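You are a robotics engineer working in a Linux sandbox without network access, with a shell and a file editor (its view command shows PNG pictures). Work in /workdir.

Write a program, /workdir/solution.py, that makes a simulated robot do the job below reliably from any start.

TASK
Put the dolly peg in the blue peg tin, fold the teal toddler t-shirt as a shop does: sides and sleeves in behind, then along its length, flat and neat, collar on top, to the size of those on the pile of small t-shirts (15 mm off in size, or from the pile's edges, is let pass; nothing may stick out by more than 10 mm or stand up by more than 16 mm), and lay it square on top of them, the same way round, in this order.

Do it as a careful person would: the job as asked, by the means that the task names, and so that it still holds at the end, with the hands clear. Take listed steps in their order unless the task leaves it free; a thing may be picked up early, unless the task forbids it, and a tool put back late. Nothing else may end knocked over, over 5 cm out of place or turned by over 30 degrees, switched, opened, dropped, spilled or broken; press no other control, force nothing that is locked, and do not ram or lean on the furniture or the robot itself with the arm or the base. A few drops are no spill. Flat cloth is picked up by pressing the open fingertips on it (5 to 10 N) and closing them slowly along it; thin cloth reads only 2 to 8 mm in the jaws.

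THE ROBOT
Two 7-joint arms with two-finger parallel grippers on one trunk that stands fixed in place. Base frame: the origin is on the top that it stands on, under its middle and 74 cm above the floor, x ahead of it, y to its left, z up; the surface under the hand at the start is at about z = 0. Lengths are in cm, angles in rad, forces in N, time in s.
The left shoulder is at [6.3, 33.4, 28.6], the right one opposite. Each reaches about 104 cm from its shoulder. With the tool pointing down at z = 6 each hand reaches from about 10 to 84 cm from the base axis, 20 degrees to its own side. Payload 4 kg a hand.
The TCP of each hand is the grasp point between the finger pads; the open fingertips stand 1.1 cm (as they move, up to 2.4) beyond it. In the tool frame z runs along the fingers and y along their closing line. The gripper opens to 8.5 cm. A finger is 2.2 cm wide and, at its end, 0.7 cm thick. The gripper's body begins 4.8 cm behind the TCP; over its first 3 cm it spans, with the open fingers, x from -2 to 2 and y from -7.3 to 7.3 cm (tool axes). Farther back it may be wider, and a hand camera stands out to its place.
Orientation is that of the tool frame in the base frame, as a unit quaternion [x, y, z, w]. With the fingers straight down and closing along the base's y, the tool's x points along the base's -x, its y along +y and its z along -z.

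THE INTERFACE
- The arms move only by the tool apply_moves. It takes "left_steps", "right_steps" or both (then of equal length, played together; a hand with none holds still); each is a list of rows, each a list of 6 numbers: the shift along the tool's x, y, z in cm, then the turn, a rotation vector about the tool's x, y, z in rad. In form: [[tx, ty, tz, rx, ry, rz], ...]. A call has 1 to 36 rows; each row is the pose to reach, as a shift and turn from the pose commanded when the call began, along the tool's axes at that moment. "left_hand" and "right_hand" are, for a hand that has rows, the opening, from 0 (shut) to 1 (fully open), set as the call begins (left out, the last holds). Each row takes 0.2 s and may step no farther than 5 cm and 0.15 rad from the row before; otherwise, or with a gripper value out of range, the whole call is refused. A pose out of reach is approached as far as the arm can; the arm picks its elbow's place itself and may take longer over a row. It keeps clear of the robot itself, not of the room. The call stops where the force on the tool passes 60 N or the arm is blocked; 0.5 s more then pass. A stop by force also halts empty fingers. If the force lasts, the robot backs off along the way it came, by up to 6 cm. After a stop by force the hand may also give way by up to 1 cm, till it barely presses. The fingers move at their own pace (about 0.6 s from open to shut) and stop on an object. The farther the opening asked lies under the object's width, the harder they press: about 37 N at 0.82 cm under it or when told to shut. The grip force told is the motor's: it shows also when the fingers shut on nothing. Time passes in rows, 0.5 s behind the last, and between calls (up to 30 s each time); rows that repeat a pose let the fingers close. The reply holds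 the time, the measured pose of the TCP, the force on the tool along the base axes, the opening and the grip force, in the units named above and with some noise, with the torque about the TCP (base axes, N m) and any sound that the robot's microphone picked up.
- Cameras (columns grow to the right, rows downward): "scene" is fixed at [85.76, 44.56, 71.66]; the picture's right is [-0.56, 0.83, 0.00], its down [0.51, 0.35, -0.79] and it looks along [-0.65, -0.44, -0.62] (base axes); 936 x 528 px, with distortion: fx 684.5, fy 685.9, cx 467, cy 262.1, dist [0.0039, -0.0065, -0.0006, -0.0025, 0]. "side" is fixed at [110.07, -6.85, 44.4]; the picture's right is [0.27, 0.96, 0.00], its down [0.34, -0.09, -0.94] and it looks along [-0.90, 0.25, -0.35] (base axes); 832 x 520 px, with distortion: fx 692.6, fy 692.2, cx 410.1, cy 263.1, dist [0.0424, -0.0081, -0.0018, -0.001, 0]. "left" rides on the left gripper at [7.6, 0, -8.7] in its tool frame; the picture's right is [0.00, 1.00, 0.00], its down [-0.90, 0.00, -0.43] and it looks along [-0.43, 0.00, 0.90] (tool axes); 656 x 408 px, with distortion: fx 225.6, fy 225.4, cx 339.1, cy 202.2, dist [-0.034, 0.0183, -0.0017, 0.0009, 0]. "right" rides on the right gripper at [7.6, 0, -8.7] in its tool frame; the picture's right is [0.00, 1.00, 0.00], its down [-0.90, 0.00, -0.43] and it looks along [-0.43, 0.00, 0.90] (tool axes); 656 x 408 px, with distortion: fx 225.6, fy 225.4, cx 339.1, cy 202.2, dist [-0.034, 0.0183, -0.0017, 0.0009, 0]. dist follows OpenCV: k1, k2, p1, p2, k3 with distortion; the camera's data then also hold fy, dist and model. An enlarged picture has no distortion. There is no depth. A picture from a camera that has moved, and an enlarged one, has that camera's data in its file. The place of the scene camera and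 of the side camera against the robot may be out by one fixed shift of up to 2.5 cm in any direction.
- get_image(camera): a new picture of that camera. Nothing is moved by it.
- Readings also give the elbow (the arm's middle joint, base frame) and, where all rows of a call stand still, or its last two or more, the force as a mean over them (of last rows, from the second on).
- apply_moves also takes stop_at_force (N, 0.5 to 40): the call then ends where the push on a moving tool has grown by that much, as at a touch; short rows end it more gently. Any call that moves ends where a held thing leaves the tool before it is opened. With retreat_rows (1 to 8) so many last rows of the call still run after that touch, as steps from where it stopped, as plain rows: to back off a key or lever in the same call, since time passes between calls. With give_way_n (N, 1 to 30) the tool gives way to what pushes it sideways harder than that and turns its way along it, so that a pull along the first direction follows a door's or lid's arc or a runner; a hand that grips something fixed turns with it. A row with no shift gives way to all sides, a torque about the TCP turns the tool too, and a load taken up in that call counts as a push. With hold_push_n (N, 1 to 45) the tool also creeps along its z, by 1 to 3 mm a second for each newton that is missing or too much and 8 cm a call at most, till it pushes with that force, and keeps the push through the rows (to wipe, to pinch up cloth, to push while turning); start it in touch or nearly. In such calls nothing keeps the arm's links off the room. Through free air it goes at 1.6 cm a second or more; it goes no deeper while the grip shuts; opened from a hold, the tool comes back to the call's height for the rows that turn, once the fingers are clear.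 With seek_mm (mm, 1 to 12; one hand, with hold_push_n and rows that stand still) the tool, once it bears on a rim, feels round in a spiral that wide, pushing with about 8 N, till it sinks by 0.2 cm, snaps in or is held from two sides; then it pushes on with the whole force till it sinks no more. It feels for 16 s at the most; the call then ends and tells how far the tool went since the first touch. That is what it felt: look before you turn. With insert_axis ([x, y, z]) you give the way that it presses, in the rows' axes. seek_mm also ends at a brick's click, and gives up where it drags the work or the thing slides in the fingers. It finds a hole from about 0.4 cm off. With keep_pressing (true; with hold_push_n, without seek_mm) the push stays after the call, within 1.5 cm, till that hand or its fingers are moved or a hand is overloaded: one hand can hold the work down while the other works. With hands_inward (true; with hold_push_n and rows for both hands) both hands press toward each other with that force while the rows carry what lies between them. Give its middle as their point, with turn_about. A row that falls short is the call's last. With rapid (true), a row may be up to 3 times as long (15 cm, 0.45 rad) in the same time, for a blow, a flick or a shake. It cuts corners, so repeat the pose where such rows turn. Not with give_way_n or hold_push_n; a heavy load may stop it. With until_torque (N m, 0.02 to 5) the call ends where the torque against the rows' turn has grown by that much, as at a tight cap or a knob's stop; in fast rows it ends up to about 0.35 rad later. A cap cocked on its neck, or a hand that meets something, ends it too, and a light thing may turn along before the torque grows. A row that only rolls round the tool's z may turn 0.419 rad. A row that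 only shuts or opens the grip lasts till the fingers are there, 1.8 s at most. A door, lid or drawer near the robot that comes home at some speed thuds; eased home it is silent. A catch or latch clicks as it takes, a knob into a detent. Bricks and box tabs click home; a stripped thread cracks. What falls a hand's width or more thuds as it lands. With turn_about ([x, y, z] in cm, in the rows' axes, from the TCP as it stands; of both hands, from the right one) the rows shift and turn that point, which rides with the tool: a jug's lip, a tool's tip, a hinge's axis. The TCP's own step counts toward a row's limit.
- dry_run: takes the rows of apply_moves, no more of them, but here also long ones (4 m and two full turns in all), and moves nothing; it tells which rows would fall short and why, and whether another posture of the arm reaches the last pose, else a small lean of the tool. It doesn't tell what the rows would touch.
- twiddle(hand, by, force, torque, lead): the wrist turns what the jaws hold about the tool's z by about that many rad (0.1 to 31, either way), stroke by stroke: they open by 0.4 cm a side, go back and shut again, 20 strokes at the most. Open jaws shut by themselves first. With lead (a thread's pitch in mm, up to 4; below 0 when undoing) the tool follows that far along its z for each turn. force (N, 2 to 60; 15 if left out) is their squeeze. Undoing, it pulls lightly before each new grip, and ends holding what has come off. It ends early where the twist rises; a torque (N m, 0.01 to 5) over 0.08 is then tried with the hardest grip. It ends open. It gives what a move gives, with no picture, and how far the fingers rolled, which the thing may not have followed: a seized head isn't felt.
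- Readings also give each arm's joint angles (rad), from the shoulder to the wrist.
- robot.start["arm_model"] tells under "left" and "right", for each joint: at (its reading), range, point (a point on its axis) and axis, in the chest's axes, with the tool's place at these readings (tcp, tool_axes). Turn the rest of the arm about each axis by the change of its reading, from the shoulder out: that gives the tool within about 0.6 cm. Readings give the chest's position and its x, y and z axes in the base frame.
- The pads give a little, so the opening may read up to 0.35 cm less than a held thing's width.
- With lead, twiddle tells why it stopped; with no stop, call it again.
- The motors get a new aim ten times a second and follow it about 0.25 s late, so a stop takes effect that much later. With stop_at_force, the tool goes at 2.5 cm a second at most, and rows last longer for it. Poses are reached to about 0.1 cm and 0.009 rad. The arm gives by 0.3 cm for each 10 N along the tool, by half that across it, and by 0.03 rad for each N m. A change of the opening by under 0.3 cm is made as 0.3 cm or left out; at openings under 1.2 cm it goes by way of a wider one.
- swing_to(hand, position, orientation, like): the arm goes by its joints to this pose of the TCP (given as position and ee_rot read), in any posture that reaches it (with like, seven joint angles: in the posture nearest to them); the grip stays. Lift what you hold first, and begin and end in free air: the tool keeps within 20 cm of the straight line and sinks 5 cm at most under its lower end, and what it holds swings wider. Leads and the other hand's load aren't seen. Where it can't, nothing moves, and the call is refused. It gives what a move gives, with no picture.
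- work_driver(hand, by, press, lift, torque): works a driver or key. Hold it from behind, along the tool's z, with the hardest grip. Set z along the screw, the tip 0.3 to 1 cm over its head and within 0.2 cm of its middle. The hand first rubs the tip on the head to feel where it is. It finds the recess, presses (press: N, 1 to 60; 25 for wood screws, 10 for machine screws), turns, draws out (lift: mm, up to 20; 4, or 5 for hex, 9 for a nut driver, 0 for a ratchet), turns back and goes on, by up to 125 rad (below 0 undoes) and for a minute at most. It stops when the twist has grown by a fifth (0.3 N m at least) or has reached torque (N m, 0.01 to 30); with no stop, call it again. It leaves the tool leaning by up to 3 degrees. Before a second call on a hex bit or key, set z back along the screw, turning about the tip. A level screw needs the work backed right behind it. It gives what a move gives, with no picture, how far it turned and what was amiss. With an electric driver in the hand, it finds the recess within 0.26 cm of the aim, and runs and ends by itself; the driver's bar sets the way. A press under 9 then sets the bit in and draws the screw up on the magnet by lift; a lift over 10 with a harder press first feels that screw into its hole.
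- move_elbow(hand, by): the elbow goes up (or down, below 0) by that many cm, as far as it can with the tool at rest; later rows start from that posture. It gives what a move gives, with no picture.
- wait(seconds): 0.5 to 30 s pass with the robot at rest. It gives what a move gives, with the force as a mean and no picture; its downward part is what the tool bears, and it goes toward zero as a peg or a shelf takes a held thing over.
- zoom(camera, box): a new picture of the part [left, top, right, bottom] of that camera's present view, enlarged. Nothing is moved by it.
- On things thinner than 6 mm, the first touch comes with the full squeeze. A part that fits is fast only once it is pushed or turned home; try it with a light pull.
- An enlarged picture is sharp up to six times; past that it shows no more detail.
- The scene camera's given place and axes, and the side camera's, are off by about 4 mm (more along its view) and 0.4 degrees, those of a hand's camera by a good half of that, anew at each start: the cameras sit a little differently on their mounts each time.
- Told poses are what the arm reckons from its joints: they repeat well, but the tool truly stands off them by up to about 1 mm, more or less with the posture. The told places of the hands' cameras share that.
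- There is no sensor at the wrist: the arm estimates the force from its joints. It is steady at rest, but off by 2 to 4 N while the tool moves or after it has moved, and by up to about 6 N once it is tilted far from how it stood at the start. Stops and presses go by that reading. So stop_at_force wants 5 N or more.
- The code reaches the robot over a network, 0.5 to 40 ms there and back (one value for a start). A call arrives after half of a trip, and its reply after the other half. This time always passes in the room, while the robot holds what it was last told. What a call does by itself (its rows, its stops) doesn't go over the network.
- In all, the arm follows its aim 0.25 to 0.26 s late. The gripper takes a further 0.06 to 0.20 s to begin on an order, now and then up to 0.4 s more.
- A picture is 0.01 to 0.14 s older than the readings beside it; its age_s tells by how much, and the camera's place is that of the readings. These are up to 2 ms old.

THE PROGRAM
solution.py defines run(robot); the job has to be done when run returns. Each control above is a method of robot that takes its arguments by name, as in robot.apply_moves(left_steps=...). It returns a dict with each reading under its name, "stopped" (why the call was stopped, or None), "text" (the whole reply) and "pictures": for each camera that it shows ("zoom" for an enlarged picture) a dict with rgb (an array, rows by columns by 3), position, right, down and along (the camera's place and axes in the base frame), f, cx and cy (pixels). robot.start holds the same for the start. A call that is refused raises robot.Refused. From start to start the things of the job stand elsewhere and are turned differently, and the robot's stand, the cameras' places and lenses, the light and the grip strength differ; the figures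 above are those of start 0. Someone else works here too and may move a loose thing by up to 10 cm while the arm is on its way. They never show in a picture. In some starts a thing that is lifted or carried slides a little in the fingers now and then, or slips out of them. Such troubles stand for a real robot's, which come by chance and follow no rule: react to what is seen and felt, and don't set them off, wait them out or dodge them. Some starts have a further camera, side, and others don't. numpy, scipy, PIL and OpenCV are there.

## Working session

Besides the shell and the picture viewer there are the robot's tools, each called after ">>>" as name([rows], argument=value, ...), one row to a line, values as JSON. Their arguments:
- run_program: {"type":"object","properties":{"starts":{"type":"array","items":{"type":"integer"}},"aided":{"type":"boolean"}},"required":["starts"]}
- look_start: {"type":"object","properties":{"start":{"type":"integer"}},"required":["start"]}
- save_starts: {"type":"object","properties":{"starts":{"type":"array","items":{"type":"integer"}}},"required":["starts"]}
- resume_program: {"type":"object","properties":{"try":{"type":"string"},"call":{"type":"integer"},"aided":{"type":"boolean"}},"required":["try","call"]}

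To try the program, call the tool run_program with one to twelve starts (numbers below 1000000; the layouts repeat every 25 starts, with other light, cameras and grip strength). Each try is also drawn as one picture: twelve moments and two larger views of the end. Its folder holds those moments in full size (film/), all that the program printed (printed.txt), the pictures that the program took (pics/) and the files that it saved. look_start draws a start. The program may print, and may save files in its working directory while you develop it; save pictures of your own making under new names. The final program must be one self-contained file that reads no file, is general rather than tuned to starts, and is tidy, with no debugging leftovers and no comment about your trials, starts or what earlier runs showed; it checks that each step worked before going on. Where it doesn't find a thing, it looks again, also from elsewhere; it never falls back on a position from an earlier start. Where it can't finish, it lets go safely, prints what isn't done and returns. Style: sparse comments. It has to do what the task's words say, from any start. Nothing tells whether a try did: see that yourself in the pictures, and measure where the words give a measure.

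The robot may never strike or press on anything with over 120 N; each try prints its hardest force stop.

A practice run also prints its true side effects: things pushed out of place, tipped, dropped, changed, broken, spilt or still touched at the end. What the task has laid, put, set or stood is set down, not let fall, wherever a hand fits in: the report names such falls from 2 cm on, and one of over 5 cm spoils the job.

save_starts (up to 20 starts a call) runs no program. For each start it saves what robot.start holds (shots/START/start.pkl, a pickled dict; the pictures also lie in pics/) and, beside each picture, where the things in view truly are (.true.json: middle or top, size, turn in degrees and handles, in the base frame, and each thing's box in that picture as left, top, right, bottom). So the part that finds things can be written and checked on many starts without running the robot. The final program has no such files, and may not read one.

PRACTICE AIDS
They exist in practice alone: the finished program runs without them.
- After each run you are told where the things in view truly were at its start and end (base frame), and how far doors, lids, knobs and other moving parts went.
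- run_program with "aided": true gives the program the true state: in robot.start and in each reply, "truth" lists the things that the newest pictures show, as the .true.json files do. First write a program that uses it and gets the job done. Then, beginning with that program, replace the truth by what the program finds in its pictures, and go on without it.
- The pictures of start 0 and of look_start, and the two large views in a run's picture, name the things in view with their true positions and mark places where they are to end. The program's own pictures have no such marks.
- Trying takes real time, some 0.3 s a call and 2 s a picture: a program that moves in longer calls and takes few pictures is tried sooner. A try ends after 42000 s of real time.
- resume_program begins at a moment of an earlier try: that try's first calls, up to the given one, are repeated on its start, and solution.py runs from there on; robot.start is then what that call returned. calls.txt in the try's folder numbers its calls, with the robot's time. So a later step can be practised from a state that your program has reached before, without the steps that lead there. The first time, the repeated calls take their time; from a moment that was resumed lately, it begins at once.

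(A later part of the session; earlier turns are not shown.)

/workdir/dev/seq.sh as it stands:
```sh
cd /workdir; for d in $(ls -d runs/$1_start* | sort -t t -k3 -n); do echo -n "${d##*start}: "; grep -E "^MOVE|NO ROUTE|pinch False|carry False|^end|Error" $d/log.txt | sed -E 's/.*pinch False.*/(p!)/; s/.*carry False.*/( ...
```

```bash
cd /workdir; cat src/e_work.py src/f_peg.py
```

```text
Shot = namedtuple("Shot", "camera picture")
STATIONS = np.array([(38.0, 26.0), (38.0, -26.0), (46.0, 0.0)])
JAWS, PAT_JAWS, LEAN_RISE = 3.0, 4.0, 0.55


def by_side(poses, hands=(0, 1)):
    return {SIDES[i]: poses[:, i] for i in hands}


class Worker:
    """Looks about, and takes the hands where they are wanted."""

    def __init__(self, robot):
        self.bot = Bot(robot)
        self.room = Room([np.zeros(2)] + [arm.base for arm in self.bot.arm.values()])
        self.planner = Planner(self.bot.arm, self.room)
        self.colours, self.eyes = {}, SIDES

    def view(self, shot, grid, z):
        return View(shot.picture, grid, z, self.colours[shot.camera])

    def closeup(self, shot, centre, radius, z, draped=False):
        picture, grid = self.bot.zoom(shot.camera, shot.picture, centre, radius), Grid(centre, radius + 1, 8)
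        return self.view(Shot(shot.camera, picture), grid, z + draped * self.room.ground(grid.all_places()))

    def survey(self):
        """Finds which hand cameras see well, and maps the top with them."""
        self.swing([self.bot.arm[s].eye_pose(over) for s, over in zip(SIDES, STATIONS)])
        shots, washed = [Shot(s, self.bot.picture(s)) for s in SIDES], {}
        for s, picture in shots:
            self.colours[s], washed[s] = table_colour(picture)
        self.eyes = [s for s in SIDES if washed[s] <= max(0.3, min(washed.values()))]
        shots = [shot if shot.camera in self.eyes else self.look(over) for shot, over in zip(shots, STATIONS)]
        shots.append(self.look(STATIONS[2]))
        self.room.learn([self.view(shot, TABLE, 1.5) for shot in shots[::-1]])
        return shots[::-1]

    def look(self, over, distance=58):
        """A picture from above a place, or from as near to that as a camera gets."""
        eyes = sorted(self.eyes, key=lambda s: abs(norm(over - self.bot.arm[s].base) - 44))
        for aside, s in itertools.product((0, 6, 12, 20), eyes):
            goal = self.planner.parked.copy()
            goal[SIDES.index(s)] = self.bot.arm[s].eye_pose(over + aside * unit(STATIONS[2] - over), distance)
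            if self.planner.faults(goal).max() < 2 and self.fly(goal, {s: OPEN}):
                return Shot(s, self.bot.picture(s))
        raise Trouble("no camera can be brought over the work")

    def locate(self, name, finder):
        """The tin or the pile, measured from straight above, and the view of it."""
        places = [thing.frame.centre for thing in [getattr(self.room, name)] if thing] + list(STATIONS)
        for _ in range(6):
            if not places:
                break
            over = places.pop(0)
            shot = self.look(over, 48)
            rough = finder(self.view(shot, TABLE, 3.2), self.room.on_top)
            if rough and norm(rough.frame.centre - over) > 7:
                places.insert(0, rough.frame.centre)
            elif rough:
                view = self.closeup(shot, rough.frame.centre, 17, 3.2)
                if thing := finder(view, self.room.on_top):
                    self.room.follow(view, 0)
                    return thing, view
        raise Trouble(f"the {name} is not found")

    def swing(self, goal):
        waiting = dict(zip(SIDES, goal))
        for s in SIDES * 2:
            if s in waiting and self.bot.swing(s, waiting[s]):
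                del waiting[s]
        return not waiting

    def hop(self, goal, grip):
        self.bot.resync()
        flights = map(by_side, self.planner.flights(np.array([self.bot.cmd[s] for s in SIDES]), goal))
        paths = next(filter(self.bot.can, flights), None)
        return paths is not None and self.bot.go(paths, grip=grip)

    def fly(self, goal, grip=None):
        """Takes both hands through the air, by way of their parking places if need be."""
        return self.hop(goal, grip) or self.swing(self.planner.parked) and self.hop(goal, grip)

    def approach(self, routes, opening):
        """Brings the hands over the start of the first route that the arms can follow."""
        barred, tries = [], Counter()
        for route in routes:
            if tries[route.hands] > 4 or any(np.abs(route.poses[0] - start).max() < 0.15 for start in barred):
                continue
            tries[route.hands] += 1
            for s, park in zip(SIDES, self.planner.parked):
                if self.bot.contorted(s) and self.bot.cmd[s][2] > 15:
                    self.bot.swing(s, park)
            paths = by_side(route.poses[1:], route.hands)
            if not self.fly(route.poses[0], dict.fromkeys(paths, opening)):
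                barred.append(route.poses[0])
            elif self.bot.can(paths):
                return route
        return None

    def pinch(self, poses, opening):
        """Presses the fingertips on the cloth and closes them. A hand that misses tries again, wider and firmer."""
        empty = list(poses)
        for wider, deeper in ((0, 0), (1.2, 0.15)):
            if not self.bot.go({s: [raised(poses[s], 2)] for s in empty}, grip=dict.fromkeys(empty, opening + wider)):
                return False
            self.bot.go({s: [raised(poses[s], LEAN_RISE * norm(poses[s][4:]) - deeper)] for s in empty}, step=0.8)
            self.bot.grip(dict.fromkeys(empty, 0))
            log('        widths', [self.bot.width(s) for s in poses], [self.bot.last[s + '_ft_force'][2] for s in poses])  # DEV
            empty = [s for s in poses if not self.holding([s])]
            if not empty:
                break
        return not empty

    def holding(self, sides):
        return all(0.1 < self.bot.width(s) < 2 for s in sides)

    def carry(self, paths):
        """Follows the paths with the cloth. After a slip, what is still held is laid down all the same."""
        if self.bot.go(paths):
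            return self.holding(paths)
        key = np.sum([norm(p[:, :3] - self.bot.cmd[s][:3]) for s, p in paths.items()], 0).argmin()
        if not self.bot.go({s: p[key:] for s, p in paths.items()}):
            self.lower(paths)
        return False

    def lower(self, sides):
        drop = min(self.bot.cmd[s][2] for s in sides) - 6
        if drop > 0:
            self.bot.go({s: [raised(self.bot.cmd[s], -drop)] for s in sides}, stop_at_force=15)

    def let_go(self, sides, opening=3.0, away=None):
        self.bot.grip(dict.fromkeys(sides, opening))
        self.bot.go({s: [away[s] if away else raised(self.bot.cmd[s], 9)] for s in sides}, step=3)

    def handle(self, routes, opening):
        """Takes the cloth along one of the routes. Gives that route, or None, and whether the cloth came along."""
        route = self.approach(routes, opening)
        if not route:
            return None, False
        paths = by_side(route.poses, route.hands)
        done = self.pinch({s: p[1] for s, p in paths.items()}, opening) and self.carry({s: p[2:-1] for s, p in paths.items()})
        self.let_go(paths, away=done and {s: p[-1] for s, p in paths.items()})
        return route, done

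    def touching(self, keys):
        """Brings the hands over the keys, and gives their paths, raised where a leaning finger reaches lower."""
        route = self.approach(self.planner.routes(keys), PAT_JAWS)
        paths = by_side(route.poses, route.hands) if route else {}
        return {s: p + pose((0, 0), norm(p[:, 4:]), 0) for s, p in paths.items()}

    def pat(self, places, angle, floor):
        """Presses the cloth down at each place with two fingertips that are spread along angle."""
        paths = self.touching([pose([p], floor + z, angle + math.pi / 2) for p in places for z in (5.5, 0.9, 5.5)])
        if paths and not self.bot.go({s: np.repeat(p, np.tile([1, 2, 1], len(places)), 0) for s, p in paths.items()}, step=3):
            self.let_go(paths)
        return bool(paths)  # DEV

    def slide(self, starts, ends, angles, floor):
        """Presses both hands lightly on the cloth, and moves it from a pair of starts to their ends."""
        first, last = np.add(angles, math.pi / 2)
        paths = self.touching([pose(starts, floor + z, first) for z in (5.5, 0.9)] + [pose(ends, floor + z, last) for z in (0.9, 5.5)])
        log('   slide', {s: fm(p[1], 2) for s, p in paths.items()})  # DEV
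        for key, step in ((1, 2), (2, 1), (3, 2)) if paths else ():
            self.bot.go({s: [p[key]] for s, p in paths.items()}, step=step)
            log('        F', [self.bot.last[s + '_ft_force'] for s in paths], tru(self.bot).get('folded red t-shirt', {}).get('centre')) if key < 3 else 0  # DEV

    def heights(self, centre, radius, levels):
        """A map of heights over the table, from three pictures taken a little apart."""
        side, picture = self.look(centre, 46)
        pictures, home = [self.bot.zoom(side, picture, centre, radius + 3)], self.bot.cmd[side]
        for turn in (-1.0, 1.0):
            back = along(self.bot.arm[side].inward(centre) + turn) * 8
            if not any(self.bot.can({side: [q]}) and self.bot.go({side: [q]}) for q in (home + pose(k * back, 0, 0) for k in (1, -1))):
                raise Trouble("the height of the t-shirt cannot be measured")
            pictures.append(self.bot.zoom(side, self.bot.picture(side), centre, radius + 3))
        grid = Grid(centre, radius, 10)
        table = relief(pictures, grid, np.arange(-2, 2, 0.1))
        return grid, relief(pictures, grid, levels) - (np.nanmedian(table) if np.isfinite(table).any() else 0)

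    def give_up(self):
        """Sets down whatever is held, and draws the hands back."""
        for s in SIDES:
            if self.bot.width(s) < 2:
                self.lower([s])
            if self.bot.cmd[s][2] < 10:
                self.let_go([s])
        self.swing(self.planner.parked)


class PegWork:
    """Puts the peg in the tin."""

    SURE, HOVER, GRASP_Z = 0.24, 13.0, 0.3

    def __init__(self, worker):
        self.worker, self.bot, self.room = worker, worker.bot, worker.room

    def run(self, shots):
        for _ in range(5):
            self.worker.locate("tin", find_tin)
            peg = self.seek(shots)
            if peg and self.move(peg) and self.in_tin():
                return
            shots = self.worker.survey()
            if self.in_tin():
                return
        raise Trouble("the peg could not be put in the tin")

    def seek(self, shots):
        """Tries the likeliest places in the wide views from close by."""
        grid = Grid((40, 0), np.array([36, 58]), 4)
        places = grid.all_places()
        within = TABLE.sample(np.minimum(self.room.inside, self.room.to_low), places, -9) > 0.5
        views = [self.worker.view(shot, grid, 1.0) for shot in shots]
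        for _ in range(4):
            guess = max((find_peg(view, within) for view in views), key=lambda found: found[1])[0].centre
            peg, contrast = find_peg(self.worker.closeup(self.worker.look(guess, 45), guess, 15, 1.0), True)
            if contrast > self.SURE:
                return peg
            within &= norm(places - guess) > 8
        return None

    def routes(self, peg):
        """From a place along the peg to the tin, with the peg along the tin's length."""
        tin, paths, costs = self.room.tin.frame, [], []
        for offset, half in itertools.product((0.5, -1.5, 2.5), (0, math.pi)):
            start, yaw = peg.place([0, offset]), peg.angle + wrap(tin.angle + half - peg.angle)
            end = tin.centre + along(yaw) * offset
            keys = [pose(start, z, peg.angle) for z in (self.HOVER, self.GRASP_Z, self.HOVER)]
            keys += [pose((start + end) / 2, 18, (peg.angle + yaw) / 2), pose(end, 18, yaw), pose(end, 5, yaw)]
            paths.append(keys)
            costs.append(0.3 * abs(offset) + 0.3 * abs(yaw - peg.angle) + max(0, 4.5 - TABLE.sample(self.room.to_low, [start], 99)[0]))
        routes = self.worker.planner.routes(list(np.swapaxes(paths, 0, 1)[:, :, None]), costs)
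        return sorted(routes, key=lambda route: route.cost + 3 * (SIDES[route.hands[0]] not in self.worker.eyes))

    def sight(self, side, centre, z):
        return self.worker.view(Shot(side, self.bot.picture(side)), Grid(centre, 18, 8), z)

    def move(self, peg):
        for _ in range(4):
            route = self.worker.approach(self.routes(peg), 3.4)
            if not route:
                return False
            (side, poses), = by_side(route.poses, route.hands).items()
            if side not in self.worker.eyes:
                break
            before, (peg, contrast) = peg, find_peg(self.sight(side, peg.centre, 1.0), True)
            if contrast < self.SURE:
                return False
            poses[:3, :2] += peg.centre - before.centre
            if norm(peg.centre - before.centre) < 1.2 and abs(wrap(peg.angle - before.angle)) < 0.2:
                break
        if self.bot.go({side: [raised(poses[1], 5)]}):
            self.bot.go({side: [raised(poses[1], norm(poses[1, 4:]))]}, step=1.5)
            self.bot.grip({side: 0.9})
        carried = self.held(side) and self.bot.go({side: poses[2:5]}) and self.held(side)
        if carried:
            self.set_down(side, poses[5])
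        else:
            self.worker.lower([side])
        self.worker.let_go([side], 2.6)
        return carried

    def held(self, side):
        return 1.0 < self.bot.width(side) < 2

    def set_down(self, side, target):
        """Follows the tin if it has been moved, and lowers the peg till it touches the floor."""
        for _ in range(3):
            old = self.room.tin.frame
            self.room.follow(self.sight(side, old.centre, 3.3), 1.5)
            new = self.room.tin.frame
            if new is old:
                break
            target = pose(target[:2] + new.centre - old.centre, 5, target[3] + wrap(2 * (new.angle - old.angle)) / 2, target[4:])
            self.bot.go({side: [raised(target, 13)]})
        if self.bot.go({side: [target, raised(target, -2.5)]}, step=2.5):
            self.bot.go({side: [raised(target, -4.8)]}, step=0.5, stop_at_force=6)

    def in_tin(self):
        tin, view = self.worker.locate("tin", find_tin)
        inner = view.grid.filled(tin.frame.place(rectangle(tin.size - 1.5)))
        return view.grid.area(view.grid.opened(inner & (view.v < 0.25) & (view.light > 0.4), 0.15)) > 4


class TinWork:
    """Sets the tin aside if it stands where the shirt is to be spread, and puts it back."""

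    GRIP_Z, CLEARANCE, ELBOW_ROOM = 1.9, 0.7, 33.0

    def __init__(self, peg):
        self.peg, self.worker, self.bot, self.room = peg, peg.worker, peg.bot, peg.room
        self.home, self.size = self.room.tin
        self.outline, self.aside = dense(rectangle(self.size), 2.5), False

    def set_aside(self):
        def crowding(frames):
            near = self.ELBOW_ROOM - norm(frames.place(self.outline) - middle)
            return np.mean(np.maximum(0, near) ** 2 + 0.4 * np.maximum(0, near + 14), -1)

        room, places = self.room, TABLE.all_places()
        roomy = np.min([room.inside + 2, room.to_posts - 2, room.to_pile + 2, room.to_others], 0) - 0.3 * norm(places - Planner.HOME)
        middle = places.reshape(-1, 2)[roomy.argmax()]
        log('        tin crowding', fm(middle), fm(crowding(room.tin.frame))) if not self.aside else 0  # DEV
        if self.aside or crowding(room.tin.frame) < 60:
            return False
        self.aside = True
        self.bring(self.worker.planner.chance.uniform((0, -65, -1.2), (72, 65, 1.2), (40000, 3)), crowding, 1.8)
        return True

    def put_back(self):
        def miss(frames):
            return 10 * np.mean(norm(frames.place(self.outline) - self.home.place(self.outline)) ** 2, -1)

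        for spread in (1, 8, 1, 16, 1, 24, 1) * self.aside:
            spots = self.worker.planner.chance.normal((*self.home.centre, 0), (spread, spread, 0.1 * spread ** 0.5), (200, 3))
            self.aside = bool(miss(self.bring(spots, miss, -1.0)) > 100)
            if not self.aside:
                break
        if self.aside:
            raise Trouble("the tin could not be put back")

    def bring(self, spots, judge, margin):
        """Takes the tin to the best of the spots (x, y, turn from home) while that is worth it; gives where it then is."""
        for tries_left in range(4, -1, -1):
            if not self.peg.in_tin():
                self.peg.run(self.worker.survey())
            centre, angle = self.room.tin.frame
            start = Frame(centre, self.home.angle + wrap(2 * (angle - self.home.angle)) / 2)
            routes = self.routes(start, spots, judge, margin) if tries_left and judge(start) > 15 else []
            log('        tin', fm(judge(start)), len(routes), routes and (routes[0].hands, fm(routes[0].cost), fm(routes[0].poses[-1, routes[0].hands[0]], 2), fm(routes[0].poses[2:, routes[0].hands[0], 2].max())))  # DEV
            if not routes or judge(start) < routes[0].cost + 10:
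                return start
            self.move(routes)

    def surroundings(self):
        """The room without the tin, and with the shirt as one of its low things."""
        room, shirt = copy.copy(self.room), find_shirt(self.worker.view(self.worker.look(STATIONS[2]), TABLE, 3.0))
        room.to_low = room.to_pile
        if shirt is not None:
            room.to_low = np.minimum(room.to_pile, -TABLE.depth(shirt))
            room.LOW = 9.5 if (room.to_pile[shirt] < -4).any() else 6.3
        return room

    def routes(self, start, spots, judge, margin):
        """Straight to a spot, held by the middle of a wall, and barely lifted unless something lies in the way."""
        def least(field):
            return TABLE.sample(field, frames.place(self.outline), -9).min(-1)

        room, t = self.surroundings(), np.linspace(0, 1, 9)[:, None, None]
        frames = Frame(spots[:, None, :2], self.home.angle + spots[:, 2:])
        free = least(np.min([room.inside, room.to_posts - 1, room.to_low - 1, room.to_others - 2], 0)) > margin
        goals = Frame(frames.centre[free], frames.angle[free])
        frames = Frame(start.centre + (goals.centre - start.centre) * t[..., None], start.angle + (goals.angle - start.angle) * t)
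        lifts = self.CLEARANCE + room.LOW * ndimage.maximum_filter1d(least(room.to_low) < 0.7, 3, 0)
        unsafe = (least(np.minimum(room.to_posts, room.to_others)) < margin + 1.3) | (least(room.inside) < -3)
        costs = judge(goals) + 0.1 * norm(goals.centre - start.centre)[:, 0] + 10 * lifts.max(0) + 1000 * unsafe.any(0)
        best = np.argsort(costs + self.worker.planner.chance.uniform(0, 30, len(costs)))[:200]
        frames, lifts, costs = Frame(frames.centre[:, best], frames.angle[:, best]), lifts[:, best], costs[best]
        walls, leans = np.array(list(itertools.product(range(4), (0, 0.3, -0.3, 0.55, -0.55)))).T
        yaws = frames.angle + walls * math.pi / 2
        points = frames.place(along(walls * math.pi / 2) * (self.size / 2 - 0.3))
        held = pose(points, self.GRIP_Z + LEAN_RISE * np.abs(leans), yaws, along(yaws) * leans[:, None])[..., None, :]
        keys = [raised(held[0], 10), held[0], *(held + pose((0, 0), lifts[..., None, None], 0)), raised(held[-1], self.CLEARANCE)]
        routes = Planner(self.bot.arm, room).rigid_routes(keys, costs[:, None] + 10 * leans ** 2 + walls % 2) if len(best) else []
        return [route for route in routes if route.cost < 1000]

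    def move(self, routes):
        route = self.worker.approach(routes[:200], 4.0)
        if route:
            (side, poses), = by_side(route.poses, route.hands).items()
            if self.bot.go({side: [raised(poses[1], 3)]}) and self.bot.go({side: [poses[1]]}, step=0.8, stop_at_force=12):
                self.bot.grip({side: 0})
                show(self.bot, 'tin gripped')  # DEV
                if self.bot.width(side) < 2 and self.bot.go({side: poses[2:]}, step=3):
                    self.bot.go({side: [raised(poses[-1], -self.CLEARANCE - 0.2)]}, step=0.4, stop_at_force=8)
                show(self.bot, f"tin down {tru(self.bot).get('blue peg tin')}")  # DEV
            self.worker.let_go([side], 2.4)
```

```bash
cd /workdir; cat src/g_fold.py src/h_run.py
```

```text
Move = namedtuple("Move", "poses hands cost stage frame")
CORNERS, OUTS = np.array([HEM, CUFF]), np.array([HEM_OUT, CUFF_OUT])
SIDE_RIMS, SIDE_IN = np.array([(14.45, -16.7), (21.45, 8.5)]), unit(left_of(CUFF - HEM))
SIDE_WAY = -along(heading(SIDE_IN) + 0.13)
KITE = np.array([(2, 1), (9, -22), (9, -36), (3, -46), (-3, -46), (-9, -36), (-9, -22), (-2, 1)])
BOTH, LENGTH = np.array([-1, 1]), np.ptp(PATTERN[:, 1])
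# The stages at which the shirt is on the pile, and how far askew it may lie at each.
ON_PILE = {"stacked": 0.65, "pressed": 0.85}
TIP_INSET, EDGE_INSET, GRIP_X = 1.4, 0.6, 6.8
PACKET_INSET, PACKET_JAWS = 1.8, 5.0
# How far the cloth comes to lie beyond the fingers.
FIRST_LEAD, SIDE_LEAD, HEM_LEAD, PACKET_LEAD = 2.5, 2.0, 2.0, 4.9
# How much the packet grows on its way, and how far patting moves it toward its foot.
GROWTH, PAT_CREEP = np.array([0.35, 1.2]), 0.3
TOLERANCE, THICKNESS, PILE_TOP = 1.5, 3.1, Room.LOW - 0.2


def hold_tips(tips):
    return Hold(np.array([tip.point - TIP_INSET * tip.out for tip in tips]), np.array([heading(tip.out) for tip in tips]))


def hold_rim(points, inward, inset=EDGE_INSET):
    """The hold with the jaws across the cloth's rim."""
    return Hold(points + inset * inward, heading(left_of(inward)))


def hold_corners(cloth, tips):
    """The hold at the ends of the rim that runs between two corners."""
    a, b = (tip.point for tip in tips)
    inward = unit(left_of(b - a))
    inward *= np.sign(dot(inward, cloth.middle - a))
    return hold_rim(np.array([cloth.rim(p + 1.8 * unit(q - p), inward) for p, q in ((a, b), (b, a))]), inward)


def hold_side(frames, side):
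    return hold_rim(frames.place(SIDE_RIMS * (side, 1)), frames.way([SIDE_IN * (side, 1)]))


def side_crease(side, offset):
    return Crease(math.pi * (side < 0), offset)


def both_ways(frames, half, y):
    """The ends of a level hold in the frames, in either order."""
    return np.array([frames.place([(-k * half, y), (k * half, y)]) for k in BOTH])


class ShirtWork:
    """Spreads, folds and stacks the shirt, with a look at it before each move."""

    def __init__(self, worker, tin, shots):
        self.worker, self.room, self.planner, self.tin = worker, worker.room, worker.planner, tin
        self.catalogue = Catalogue()
        seen = [mask for mask in (find_shirt(worker.view(shot, TABLE, 1.0)) for shot in shots) if mask is not None]
        self.place = TABLE.middle(max(seen, key=np.sum)) if seen else STATIONS[2]
        self.pile = worker.locate("pile", find_pile)[0]
        self.size = self.pile.size + (0.7, 1.1)
        self.width, self.length = self.size - GROWTH
        self.stage, self.angle, self.folded_at, self.slides = "heap", 0.0, [], 0

    def run(self):
        """Starts afresh from whatever turns out badly, and grows less strict as the rounds go by."""
        checked = False
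        for slack in np.interp(np.arange(120), (0, 40, 90, 110), (1.25, TOLERANCE - 0.05, TOLERANCE, 3)):
            cloth = self.see()
            block = cloth.block(self.angle)
            log('        slack', fm(slack, 2), 'flaws', fm([self.flaw(block, z) for z in (self.size, self.size + (-0.2, 0.7), (self.width - 0.2, LENGTH + 0.5))]), 'offset', fm(self.offset(cloth, block)), 'askew', fm(self.askew(block)))  # DEV
            flaw = self.flaw(block, self.size) if self.faces_right(cloth, block) else np.inf
            miss = max(flaw, self.offset(cloth, block))
            if self.stage in ON_PILE and flaw < slack + 0.8 and self.slides and ON_PILE[self.stage] < self.askew(block) < 6:
                self.square(block)
            elif self.stage == "stacked" and miss < slack + 0.8:
                self.stage = "pressed" if self.press_flat(cloth) < THICKNESS + slack - 1.25 else "heap"
            elif self.stage == "pressed" and miss < slack + 0.1 * checked:
                if self.tin.aside:
                    self.tin.put_back()
                    checked = True
                elif miss > TOLERANCE:
                    break
                else:
                    return
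            elif self.stage == "packet" and self.flaw(block, self.size + (-0.2, 0.7)) < slack + 0.3:
                self.stack(cloth, block)
            elif self.stage in ("strip", "packet") and self.flaw(block, (self.width - 0.2, LENGTH + 0.5)) < slack + 0.3:
                self.fold_length(cloth, block)
            elif not self.tin.set_aside():
                self.open_or_fold(cloth)
        raise Trouble("the t-shirt would not lie neatly enough")

    def see(self):
        places = [self.place] + list(STATIONS)
        for tries in range(7):
            if not places:
                break
            over = places.pop(0)
            shot = self.worker.look(over)
            self.room.follow(self.worker.view(shot, TABLE, 3.2))
            z = Room.LOW + 1.0 if self.stage in ON_PILE else {"heap": 1.0, "packet": 1.2}.get(self.stage, 0.5)
            mask = find_shirt(self.worker.view(shot, TABLE, z))
            if mask is None:
                continue
            centre, radius = cv2.minEnclosingCircle(TABLE.outline(mask).astype(np.float32))
            self.place = np.array(centre)
            if norm(self.place - over) + radius > 29 and tries < 4:
                places.insert(0, self.place)
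                continue
            view = self.worker.closeup(shot, self.place, radius + 3, z, self.stage not in ("strip", "packet", *ON_PILE))
            if (mask := find_shirt(view)) is not None:
                return Cloth(view, mask)
        raise Trouble("the t-shirt is not found")

    def flaw(self, block, size):
        """How far the block is from being a clean rectangle of that size."""
        return max(np.abs(block.size - size).max(), 1.4 * block.ragged)

    def faces_right(self, cloth, block):
        """Whether the print is on top and toward the foot, as it is when the collar is where it belongs."""
        return cloth.print_area > 20 and block.frame.local(cloth.grid.middle(cloth.print))[1] < 0

    def askew(self, block):
        """How far the block's corners have to go for it to lie square on the pile."""
        corners = rectangle(self.size)
        return np.abs(self.pile.frame.local(block.frame.place(corners)) - corners).max()

    def offset(self, cloth, block):
        """How far the block is from the pile's edges, going by where the pile was and by what shows of it."""
        corners = self.pile.frame.local(block.frame.place(rectangle(block.size)))
        shows = cloth.field[cloth.red & (TABLE.sample(self.room.inside, cloth.places, 0) > 1)]
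        return max(np.abs(corners - rectangle(self.size)).max(), -shows.min(initial=0) - 1.5)

    def strain(self, keys):
        return self.planner.strain(self.room.stood_on(keys))

    def outlook(self, keys):
        """The cost of a later move."""
        return self.strain(keys) + self.room.footing(keys[1][..., :2])

    def moves(self, stage, keys, frames, middle, costs=0.0):
        """The safe moves through the keys; frames and middle tell where each would leave the shirt."""
        places, angles = frames.place([middle]).reshape(-1, 2), np.ravel(frames.angle)
        return [Move(r.poses, r.hands, r.cost, stage, Frame(places[r.index % len(angles)], angles[r.index % len(angles)]))
                for r in self.planner.routes(self.room.stood_on(leaving(keys)), costs)]

    def lays(self, stage, hold, outlines, keys, later, middle):
        """The moves that lay the shirt where there is room for it; keys and later costs are functions of its frames."""
        if self.strain(pinching(hold)) > 30:
            log('        out of reach', stage, fm(hold.points), fm(self.strain(pinching(hold))))  # DEV
            return []
        frames, costs = self.planner.placements(outlines, lambda f: np.atleast_2d(self.strain(keys(f))).min(0) + later(f))
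        self.parts = frames, costs, np.atleast_2d(self.strain(keys(frames))).min(0), later(frames)  # DEV
        return self.moves(stage, keys(frames), frames, middle, costs)

    def make(self, moves, opening=JAWS):
        """Makes the cheapest move that the arms can follow; False if there is none."""
        move, done = self.worker.handle(sorted(moves, key=lambda move: move.cost), opening)
        if done:
            self.stage, (self.place, self.angle) = move.stage, move.frame
            self.folded_at += [move.frame] * (move.stage == "side")
        return move is not None

    def open_or_fold(self, cloth):
        lie = cloth.lie(self.catalogue)
        if lie.misfit < 1.2 and cloth.area > 620:
            if self.stage in ("side", "strip") and self.is_half_folded(cloth, lie) and self.make(self.fold_side(cloth, lie)):
                return
            if self.spread(cloth, lie):
                return
        tips = cloth.tips()
        if self.stage == "kite" and tips:
            ends = [max(tips, key=lambda tip: tip.merit + 0.4 * end * dot(tip.point, along(self.angle))) for end in BOTH]
            span = norm(ends[0].point - ends[1].point)
            if span > 39.5 and self.make(self.hang(hold_tips(ends), span - 2 * TIP_INSET + 0.5, "hung")):
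                return
            tips = ends[:1] + tips
        else:
            trail = -along(self.angle) * (0.08 if self.stage in ("hung", "cuffs") else 0)
            tips.sort(key=lambda tip: self.planner.chance.normal(0, 0.25) - tip.merit - dot(tip.point, trail))
        if not any(self.make(self.take_tip(hold_tips([tip]))) for tip in tips):
            raise Trouble("no corner of the t-shirt is in reach")

    def take_tip(self, hold):
        """Hangs the shirt from one corner and lays it out, so that its tail is the corner farthest from that."""
        def later(frames):
            both_ends = Hold(frames.place([(0, 0), (0, -42)]), frames.angle)
            return self.outlook(pinching(both_ends)) + self.room.brink(frames.place([(0, -48 - DRAG)]))

        outlines = [(KITE, 1), (rectangle((6, DRAG)) - (0, 46 + DRAG / 2), 0.3)]
        return self.lays("kite", hold, outlines, lambda f: laying(hold, f.centre, along(f.angle), 46), later, (0, -21))

    def hang(self, hold, span, stage):
        """Hangs the shirt from two far corners and lays it out, which leaves one crease between them."""
        def later(frames):
            if stage == "cuffs":
                return self.outlook(pinching(hold_rim(frames.place([(-12.7, -28), (12.7, -28)]), along(frames.angle))))
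            cuffs = [Hold(frames.place([(k * half, 0), (-k * 12, -25)]), frames.angle + [math.pi / 2, -k * 0.6]) for k in BOTH]
            return np.mean([self.outlook(pinching(both)) for both in cuffs], 0)

        half = span / 2
        outline = np.array([(half + 1, 1), (half, -6), (15, -12), (14, -28), (-14, -28), (-15, -12), (-half, -6), (-half - 1, 1)])
        return self.lays(stage, hold, [(outline, 1), (rectangle((26, DRAG)) - (0, 28 + DRAG / 2), 0.2)],
                         lambda f: laying(hold, both_ways(f, half, 0), along(f.angle), 29), later, (0, -10))

    def side_tips(self, cloth, lie, side):
        places = lie.place(CORNERS * (side, 1))
        outs = unit(places - lie.place((CORNERS - 2 * OUTS) * (side, 1)))
        return [cloth.tip(out, place, 4) for out, place in zip(outs, places)]

    def span(self, lie, hold):
        """How far apart the hands may go without straining any layer that they hold."""
        a, b = (lie.under(point) for point in hold.points)
        return norm(a[:, None] - b).min()

    def spread(self, cloth, lie):
        """Hangs the shirt from two free corners that have its crease fall open."""
        tips = {side: self.side_tips(cloth, lie, side) for side in BOTH}
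        miss = {side: norm([tip.point for tip in tips[side]] - lie.place(CORNERS * (side, 1))) for side in BOTH}
        cover = {side: np.array([lie.covered(p) for p in CORNERS * (side, 1)]) for side in BOTH}
        creased, fall = lie.crease is not NO_CREASE, along(lie.crease.angle)
        log('        corners miss', fm(list(miss.values())), 'cover', fm(list(cover.values())), 'creased', creased)  # DEV
        free = [side for side in BOTH if cover[side][0] < -1 and miss[side][0] < 5.5]
        holds = {side: hold_corners(cloth, tips[side]) for side in free
                 if cover[side][1] < 1 and (not creased or dot(fall, SIDE_IN * (side, 1)) > 0.6)}
        leads = {side: -side if cloth.print_area > 12 else side for side in BOTH}
        clean = [side for side in holds if miss[side].max() < 2 and self.span(lie, holds[side]) > 23.5]
        if self.make([move for side in clean for move in self.first_fold(holds[side], leads[side])]):
            return True
        for side in sorted(holds, key=lambda side: miss[side].max()):
            if self.make(self.take_side(holds[side], self.span(lie, holds[side]), leads[side])):
                return True
        if len(free) == 2 and (not creased or fall[1] > -0.3):
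            hem = hold_corners(cloth, [tips[side][0] for side in BOTH])
            if self.make(self.take_hem(hem, self.span(lie, hem))):
                return True
        cuffs = hold_tips([tips[side][1] for side in BOTH])
        return (max(cover[side][1] for side in BOTH) < 2 and self.stage != "cuffs"
                and self.make(self.hang(cuffs, self.span(lie, cuffs), "cuffs")))

    def open_lays(self, hold, way, keys):
        def later(frames):
            sides = np.sort([self.outlook(pinching(hold_side(frames, side))) for side in BOTH], 0)
            crossing = np.maximum(0, -np.sin(frames.angle[:, 0]) * math.sin(self.best_heading) - 0.1)
            return sides[0] + 0.2 * np.minimum(sides[1], 25) + 60 * crossing

        outlines = [(np.clip(PATTERN, (-HEM[0], -99), (HEM[0], 99)), 0.7), (PATTERN, 0.3), (PATTERN - DRAG * np.array(way), 0)]
        return self.lays("open", hold, outlines, keys, later, (0, 0))

    def take_hem(self, hold, span):
        """Hangs the shirt from its hem and lays it out."""
        return self.open_lays(hold, (0, -1), lambda f: laying(hold, both_ways(f, span / 2, HEM[1] + 1.5), -along(f.angle), 39, LAY_PITCH))

    def take_side(self, hold, span, lead):
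        """Hangs the shirt from a hem corner and a cuff, and lays it face down with that side on the lead."""
        held = (SIDE_RIMS[0] + EDGE_INSET * SIDE_IN + np.outer((0, span), unit(CUFF - HEM))) * (lead, 1)
        return self.open_lays(hold, (lead, 0), lambda f: laying(hold, f.place(held), f.way([SIDE_WAY * (lead, 1)]), 41, LAY_PITCH))

    def first_fold(self, hold, lead):
        """Lays the shirt face down by one side, and folds that side in without letting go."""
        def keys(frames):
            laid = laying(hold, frames.place(held), frames.way([SIDE_WAY * (lead, 1)]), 41)
            return folding(laid, frames.place(side_crease(lead, self.width / 2 + FIRST_LEAD / 2).mirrored(held)), 1.4)

        held, (outlines, later) = (SIDE_RIMS + EDGE_INSET * SIDE_IN) * (lead, 1), self.folding_needs(lead)
        return self.lays("side", hold, outlines, keys, later, (-4 * lead, 0))

    def folding_needs(self, lead):
        """The outlines that need room for folding, and the cost of the later moves; it is higher where folding has gone wrong."""
        def later(frames):
            hem, waist = (frames.place([(-GRIP_X, y), (GRIP_X, y)]) for y in (HEM[1], 0))
            near = [(norm(frames.centre - old.centre) / 10) ** 2 + (wrap(frames.angle - old.angle) / 0.4) ** 2 for old in self.folded_at]
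            return (self.outlook(self.side_fold(hold_side(frames, -lead), frames, side_crease(-lead, half)))
                    + self.outlook(self.length_fold(hem, frames, PATTERN[:, 1].max(), 0, 0.3))
                    + self.outlook(self.onto_pile(waist, frames, True)) + sum(3 * np.exp(-gap[:, 0]) for gap in near))

        half = self.width / 2
        return [(np.clip(PATTERN, (-half, -99), (half, 99)), 6), (np.minimum(PATTERN, (-half, 99)) * (lead, 1), 0.7),
                (np.maximum(PATTERN, (half, -99)) * (lead, 1), 0.3), (PATTERN - (DRAG * lead, 0), 0.03)], later

    def best_heading(self):
        """How the shirt is best headed for folding."""
        frames, costs = min((self.planner.placements(*self.folding_needs(lead)) for lead in BOTH), key=lambda found: found[1][0])
        log('        berth', fm(frames.centre[0, 0]), fm(np.degrees(frames.angle[0, 0]) % 360), fm(costs[0]))  # DEV
        return frames.angle[0, 0]

    def is_half_folded(self, cloth, lie):
        return (lie.misfit < 0.5 and cloth.print_area < 8 and abs(math.sin(lie.crease.angle)) < 0.08
                and abs(lie.crease.offset - self.width / 2) < 1.5)

    def side_fold(self, hold, frame, crease):
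        ends = crease._replace(offset=crease.offset + SIDE_LEAD / 2).mirrored(frame.local(hold.points))
        return folding(pinching(hold), frame.place(ends), 1.4)

    def fold_side(self, cloth, lie):
        hold = hold_corners(cloth, self.side_tips(cloth, lie, -int(np.sign(math.cos(lie.crease.angle)))))
        crease = Crease(lie.crease.angle + math.pi, self.width - lie.crease.offset)
        return self.moves("strip", self.side_fold(hold, lie.frame, crease), lie.frame, (0, 0))

    def length_fold(self, rims, frame, top, pull, pitch):
        hold, back = hold_rim(rims, along(frame.angle)), -pull * along(frame.angle)
        ends = Crease(math.pi / 2, top - self.length - HEM_LEAD / 2).mirrored(frame.local(hold.points))
        return folding(pinching(hold) + [pose(hold.points + back, 1.0, hold.yaws)], frame.place(ends) + back, 2.0, pitch)

    def foot(self, cloth, block):
        """Two points on the rim at the block's foot."""
        places = block.frame.place([(side * GRIP_X, -block.size[1] / 2) for side in BOTH])
        return np.array([cloth.rim(place, along(block.frame.angle)) for place in places])

    def fold_length(self, cloth, block):
        """Folds the hem up to the shoulders, after pulling the strip back if the hands need the room."""
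        rims, moves = self.foot(cloth, block), []
        for pull, pitch in itertools.product((0, 3, 6, 9), (FOLD_PITCH, 0.3, 0)):
            keys = self.length_fold(rims, block.frame, block.size[1] / 2, pull, pitch)
            moves += self.moves("packet", keys, block.frame, (0, self.length / 2 - pull), 0.06 * pull + 2 * (FOLD_PITCH - pitch) ** 2)
        if not self.make(moves):
            self.stage = "heap"

    def carrying(self, hold, frames, turn_over, floor):
        ends = frames.place([(side * GRIP_X, PACKET_LEAD - self.size[1] / 2) for side in (-BOTH if turn_over else BOTH)])
        return stacking(hold, ends, -along(frames.angle), 19, floor)

    def onto_pile(self, rims, frame, turn_over):
        return self.carrying(hold_rim(rims, along(frame.angle), PACKET_INSET), self.pile.frame, turn_over, Room.LOW)

    def stack(self, cloth, block):
        """Takes the packet by its fold, so that both halves are held, and lays it collar up on the pile."""
        self.stage, self.slides = "heap", 6
        with contextlib.suppress(Trouble):
            self.pile = self.worker.locate("pile", find_pile)[0]
            rims, turn_over = self.foot(cloth, block), cloth.print_area < 20
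            moves = self.moves("stacked", self.onto_pile(rims, block.frame, turn_over), self.pile.frame, (0, 0))
            self.stage = "packet"
            if not (self.make(moves, PACKET_JAWS) or turn_over and self.make(self.turn_packet(rims, block.frame), PACKET_JAWS)):
                self.stage = "heap"

    def turn_packet(self, rims, frame):
        """Lays the packet collar up at a place from which the hands can get it onto the pile."""
        hold, outline, foot = hold_rim(rims, along(frame.angle), PACKET_INSET), rectangle(self.size), np.c_[BOTH * GRIP_X, [-self.size[1] / 2] * 2]
        return self.lays("packet", hold, [(outline, 6), (outline + (0, DRAG), 1)], lambda f: self.carrying(hold, f, True, 0.2),
                         lambda f: self.outlook(self.onto_pile(f.place(foot), f, False)), (0, 0))

    def square(self, block):
        """Slides the packet to its place. The fingers go farther than it has to, as its layers give."""
        now, spots = block.frame, np.array([[(-6, y), (6, y)] for y in (0, 2.5)])
        shift, turn = self.pile.frame.place((0, PAT_CREEP)) - now.centre, wrap(self.pile.frame.angle - now.angle)
        goal = Frame(now.centre + 1.5 * shift, now.angle + 1.3 * turn)
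        self.worker.slide(now.place(spots), goal.place(spots), (now.angle, goal.angle), PILE_TOP)
        self.stage, self.slides = "stacked", self.slides - 1

    def press_flat(self, cloth):
        """Pats the packet wherever it stands up, and gives its thickness."""
        frame, bounds = self.pile.frame, self.pile.size / 2 - (1.5, 3.5)
        for rounds_left in range(3, -1, -1):
            grid, heights = self.worker.heights(frame.centre, 14, Room.LOW + np.arange(-1.5, 7, 0.1))
            places = frame.local(grid.all_places())
            over = np.where(cloth.depth(grid.all_places()) > 0.5, np.nan_to_num(heights) - PILE_TOP, 0)
            over = ndimage.grey_opening(over, footprint=grid.disc(0.4))
            log('        thickness', fm(over.max()), 'median', fm(np.median(over[over > 0])))  # DEV
            keep(f'relief{rounds_left}', (grid.corner, heights, over))  # DEV
            if over.max() < THICKNESS - 0.5 or not rounds_left:
                break
            spots = []
            while over.max() > THICKNESS - 1 and len(spots) < 8:
                spot = places[np.unravel_index(over.argmax(), over.shape)]
                over[(np.abs(places - spot) < (2.0, 3.5)).all(-1)] = 0
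                spots.append(np.clip(spot, -bounds, bounds))
            self.worker.pat(frame.place(sorted(spots, key=heading)), frame.angle, PILE_TOP)
        return over.max()


def run(robot):
    worker, tin = Worker(robot), None
    undone = ["the peg is not in the tin", "the t-shirt is not neatly folded on the pile"]
    try:
        shots = worker.survey()
        peg = PegWork(worker)
        peg.run(shots)
        del undone[0]
        tin = TinWork(peg)
        ShirtWork(worker, tin, shots).run()
        print("The peg is in the tin and the t-shirt lies folded on the pile.")
    except (Trouble, robot.Refused) as trouble:
        worker.give_up()
        if tin:
            with contextlib.suppress(Trouble, robot.Refused):
                tin.put_back()
            undone += ["the tin is not back in its place"] * tin.aside
        print(f"Not finished ({trouble}): {'; '.join(undone)}.")
```

```bash
cd /workdir; for s in 631 637 648; do echo "== $s"; grep -E "^MOVE|SEE|slack|took|elbow|NO ROUTE" runs/044_start$s/log.txt | sed -E 's/ \| l .*//' | cut -c1-150 | tail -32; done
```

```text
== 631
        slack 1.28 flaws [14.5, 13.8, 11.0] offset 58.2 askew 49.5
MOVE open
   -> open angle 222 place [26.9, 12.1] took 523r {'peg': ([59.3, 23.2], -88.0), 'red': ([46.3, -13.5], -15.0)}
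[ 3484r 344.6s] SEE 8 open 
        slack 1.28 flaws [18.8, 18.1, 11.7] offset 59.2 askew 48.9
MOVE open
        elbow left 3.7 0.5 z 34.1 miss 0.27 None
   -> open angle 334 place [27.5, 16.5] took 642r {'peg': ([59.3, 23.2], -88.0)}
[ 4157r 405.9s] SEE 9 open 
        slack 1.29 flaws [15.5, 14.8, 12.7] offset 53.5 askew 46.1
MOVE side
   -> side angle 219 place [26.7, 9.8] took 497r {'peg': ([59.3, 23.2], -88.0), 'red': ([46.3, -13.5], -15.0)}
        elbow right 9.5 0.5 z 25.2 miss 0.18 None
[ 4688r 467.7s] SEE 10 side 
        slack 1.3 flaws [17.1, 16.4, 8.5] offset 51.8 askew 45.8
MOVE strip
   -> strip angle 225 place [25.5, 13.4] took 189r {'peg': ([59.3, 23.2], -88.0), 'red': ([46.3, -13.5], -15.0)}
[ 4887r 484.3s] SEE 11 strip 
        slack 1.3 flaws [18.5, 17.8, 1.6] offset 54.8 askew 49.1
MOVE packet
   -> packet angle 219 place [22.6, 10.8] took 250r {'red': ([46.3, -13.5], -15.0)}
[ 5151r 508.9s] SEE 12 packet 
        slack 1.3 flaws [2.2, 2.4, 19.8] offset 52.0 askew 51.4
MOVE kite
   -> kite angle 165 place [22.7, 11.4] took 434r {'peg': ([59.3, 23.2], -88.0)}
[ 5596r 543.2s] SEE 13 kite 
        slack 1.31 flaws [3.8, 3.6, 15.4] offset 58.0 askew 57.1
MOVE kite
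        elbow left 4.0 0.5 z 16.4 miss 0.1 None
   -> kite angle 61 place [32.6, 7.5] took 210r {'peg': ([59.3, 23.2], -88.0), 'red': ([46.3, -13.5], -15.0)}
[ 5816r 578.5s] SEE 14 kite 
        slack 1.32 flaws [22.4, 21.7, 3.7] offset 29.8 askew 22.8
== 637
MOVE open
   -> open angle 6 place [37.9, 0.2] took 385r {'red': ([29.1, -31.1], -59.0), 'peg': ([59.9, -29.5], -115.0)}
[ 2282r 220.7s] SEE 5 open 
        slack 1.27 flaws [18.6, 17.9, 11.2] offset 37.9 askew 28.7
MOVE open
   -> open angle 245 place [38.8, 2.8] took 604r {'red': ([29.1, -31.1], -59.0)}
[ 2899r 258.6s] SEE 6 open 
        slack 1.27 flaws [17.6, 16.9, 12.5] offset 56.9 askew 46.9
MOVE side
   -> side angle 195 place [44.2, 5.5] took 626r {'peg': ([59.9, -29.5], -115.0), 'red': ([29.1, -31.1], -59.0)}
[ 3544r 298.5s] SEE 7 side 
        slack 1.28 flaws [13.1, 12.4, 7.9] offset 60.5 askew 53.4
MOVE strip
   -> strip angle 193 place [46.7, 0.9] took 328r {'red': ([29.1, -31.1], -59.0), 'peg': ([59.9, -29.5], -115.0)}
[ 3880r 320.5s] SEE 8 strip 
        slack 1.28 flaws [18.1, 17.4, 0.9] offset 62.2 askew 53.4
MOVE packet
   -> packet angle 198 place [36.4, -1.1] took 262r {'red': ([29.1, -31.1], -59.0), 'peg': ([59.9, -29.5], -115.0)}
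[ 4161r 342.8s] SEE 9 packet 
        slack 1.29 flaws [1.1, 1.6, 19.6] offset 44.0 askew 44.3
MOVE kite
   -> kite angle 115 place [35.4, 1.6] took 614r {}
[ 4786r 379.6s] SEE 10 kite 
        slack 1.3 flaws [6.8, 6.1, 11.8] offset 51.1 askew 47.4
MOVE kite
   -> kite angle 210 place [31.9, -0.9] took 429r {'red': ([29.1, -31.1], -59.0), 'peg': ([59.9, -29.5], -115.0)}
[ 5228r 414.5s] SEE 11 kite 
        slack 1.3 flaws [20.4, 19.7, 6.9] offset 47.9 askew 43.7
MOVE hung
   -> hung angle 284 place [39.0, -0.6] took 421r {'red': ([29.1, -31.1], -59.0), 'peg': ([59.9, -29.5], -115.0)}
[ 5669r 457.3s] SEE 12 hung 
        slack 1.3 flaws [12.2, 12.2, 12.2] offset 54.6 askew 47.7
== 648
[ 2728r 289.9s] SEE 7 open 
        slack 1.28 flaws [18.1, 17.4, 12.2] offset 64.9 askew 55.5
MOVE side
   -> side angle 220 place [28.2, 8.3] took 578r {'peg': ([59.1, 6.4], -92.0), 'red': ([49.5, -14.0], 2.0)}
        elbow right 3.9 0.7 z 25.2 miss 0.19 None
[ 3334r 335.4s] SEE 8 side 
        slack 1.28 flaws [17.5, 16.8, 7.5] offset 56.1 askew 47.5
MOVE strip
   -> strip angle 223 place [24.5, 12.4] took 262r {'peg': ([59.1, 6.4], -92.0), 'red': ([49.5, -14.0], 2.0)}
[ 3603r 351.7s] SEE 9 strip 
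        slack 1.29 flaws [18.5, 17.8, 0.8] offset 55.4 askew 50.2
MOVE packet
   -> packet angle 220 place [22.6, 9.6] took 350r {'red': ([49.5, -14.0], 2.0), 'peg': ([59.1, 6.4], -92.0)}
[ 3980r 374.4s] SEE 10 packet 
        slack 1.3 flaws [1.0, 1.7, 19.7] offset 48.3 askew 48.8
MOVE kite
   -> kite angle 47 place [34.7, 6.4] took 576r {'peg': ([59.1, 6.4], -92.0), 'red': ([49.5, -14.0], 2.0)}
[ 4573r 412.7s] SEE 11 kite 
        slack 1.3 flaws [8.6, 7.9, 10.2] offset 36.9 askew 41.2
MOVE kite
   -> kite angle 39 place [36.4, 7.2] took 415r {'peg': ([59.1, 6.4], -92.0), 'red': ([49.5, -14.0], 2.0)}
[ 4998r 446.6s] SEE 12 kite 
        slack 1.3 flaws [17.1, 16.4, 11.6] offset 30.9 askew 35.1
MOVE hung
   -> hung angle 323 place [33.9, 9.5] took 377r {'peg': ([59.1, 6.4], -92.0), 'red': ([49.5, -14.0], 2.0)}
[ 5388r 480.3s] SEE 13 hung 
        slack 1.31 flaws [12.4, 12.4, 12.4] offset 56.9 askew 49.9
MOVE open
        elbow left 4.5 0.4 z 2.1 miss 0.19 None
   -> open angle 314 place [22.7, 13.5] took 281r {}
[ 5683r 513.3s] SEE 14 open 
        slack 1.32 flaws [18.4, 17.7, 11.8] offset 61.9 askew 51.2
```

```bash
cd /workdir; for r in 042 044; do for d in runs/${r}_start*; do echo -n "$d: "; grep -E "^end" $d/log.txt | tr '\n' ' '; grep -oE "^\[ *[0-9]+r +[0-9.]+s" $d/log.txt | tail -1 | tr '\n' ' '; wc -l < $d/calls.txt | tr '\n' ' '; grep -c elbow $d/log.txt; done; done; cat dev/pick.py
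```

```text
runs/042_start600: end 4892 [ 4892r 936.5s 437 0
runs/042_start601: end 4874 [ 4874r 966.6s 453 1
runs/042_start603: end 5378 [ 5378r 1167.4s 587 0
runs/042_start604: end 4540 [ 4540r 901.5s 426 0
runs/042_start605: end 2950 [ 2931r 584.1s 316 0
runs/042_start607: end 2383 [ 2383r 502.9s 254 0
runs/042_start609: end 6124 [ 6124r 1227.6s 531 0
runs/042_start610: end 3901 [ 3901r 785.1s 418 0
runs/042_start611: end 3529 [ 3529r 795.0s 400 0
runs/042_start616: end 3224 [ 3224r 731.8s 354 0
runs/042_start617: end 3571 [ 3571r 734.5s 362 0
runs/042_start619: end 5193 [ 5193r 1021.4s 494 0
runs/044_start627: end 5767 [ 5756r 487.5s 253 1
runs/044_start631: end 5930 [ 5903r 614.1s 286 5
runs/044_start633: end 5981 [ 5967r 603.1s 297 4
runs/044_start637: end 5686 [ 5669r 457.3s 193 0
runs/044_start638: end 5889 [ 5881r 535.9s 214 2
runs/044_start639: end 6244 [ 6244r 704.3s 366 2
runs/044_start640: end 6038 [ 6021r 629.2s 280 0
runs/044_start643: end 5473 [ 5473r 500.1s 258 1
runs/044_start645: end 5588 [ 5588r 620.2s 337 1
runs/044_start646: end 5916 [ 5890r 562.5s 285 2
runs/044_start647: end 5577 [ 5577r 495.3s 246 1
runs/044_start648: end 5732 [ 5721r 546.4s 269 3
import sys,glob,cv2,numpy as np,re
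# pick.py RUN width cols  start:n,start:n,... | stage
run=sys.argv[1]; w=int(sys.argv[2]); k=int(sys.argv[3]); fs=[]
for a in sys.argv[4].split(','):
    if ':' in a:
        s,n=a.split(':'); fs+=glob.glob(f'/workdir/runs/{run}_start{s}/top{n}_*.jpg')
    else: fs+=sorted(glob.glob(f'/workdir/runs/{run}_start*/top*_{a}.jpg'),key=lambda f:[int(x) for x in re.findall(r'\d+',f)])
ims=[]
for f in fs:
    im=cv2.resize(cv2.imread(f),(w,w),interpolation=cv2.INTER_AREA); t=re.search(r'start(\d+)',f).group(1)+' '+f.split('/top')[1][:-4]
    cv2.putText(im,t,(3,w-6),0,.5,(0,0,0),3); cv2.putText(im,t,(3,w-6),0,.5,(0,255,255),1); ims.append(im)
while len(ims)%k: ims.append(ims[0]*0)
cv2.imwrite('/workdir/v/s.jpg',np.vstack([np.hstack(ims[i:i+k]) for i in range(0,len(ims),k)]),[1,90])
```

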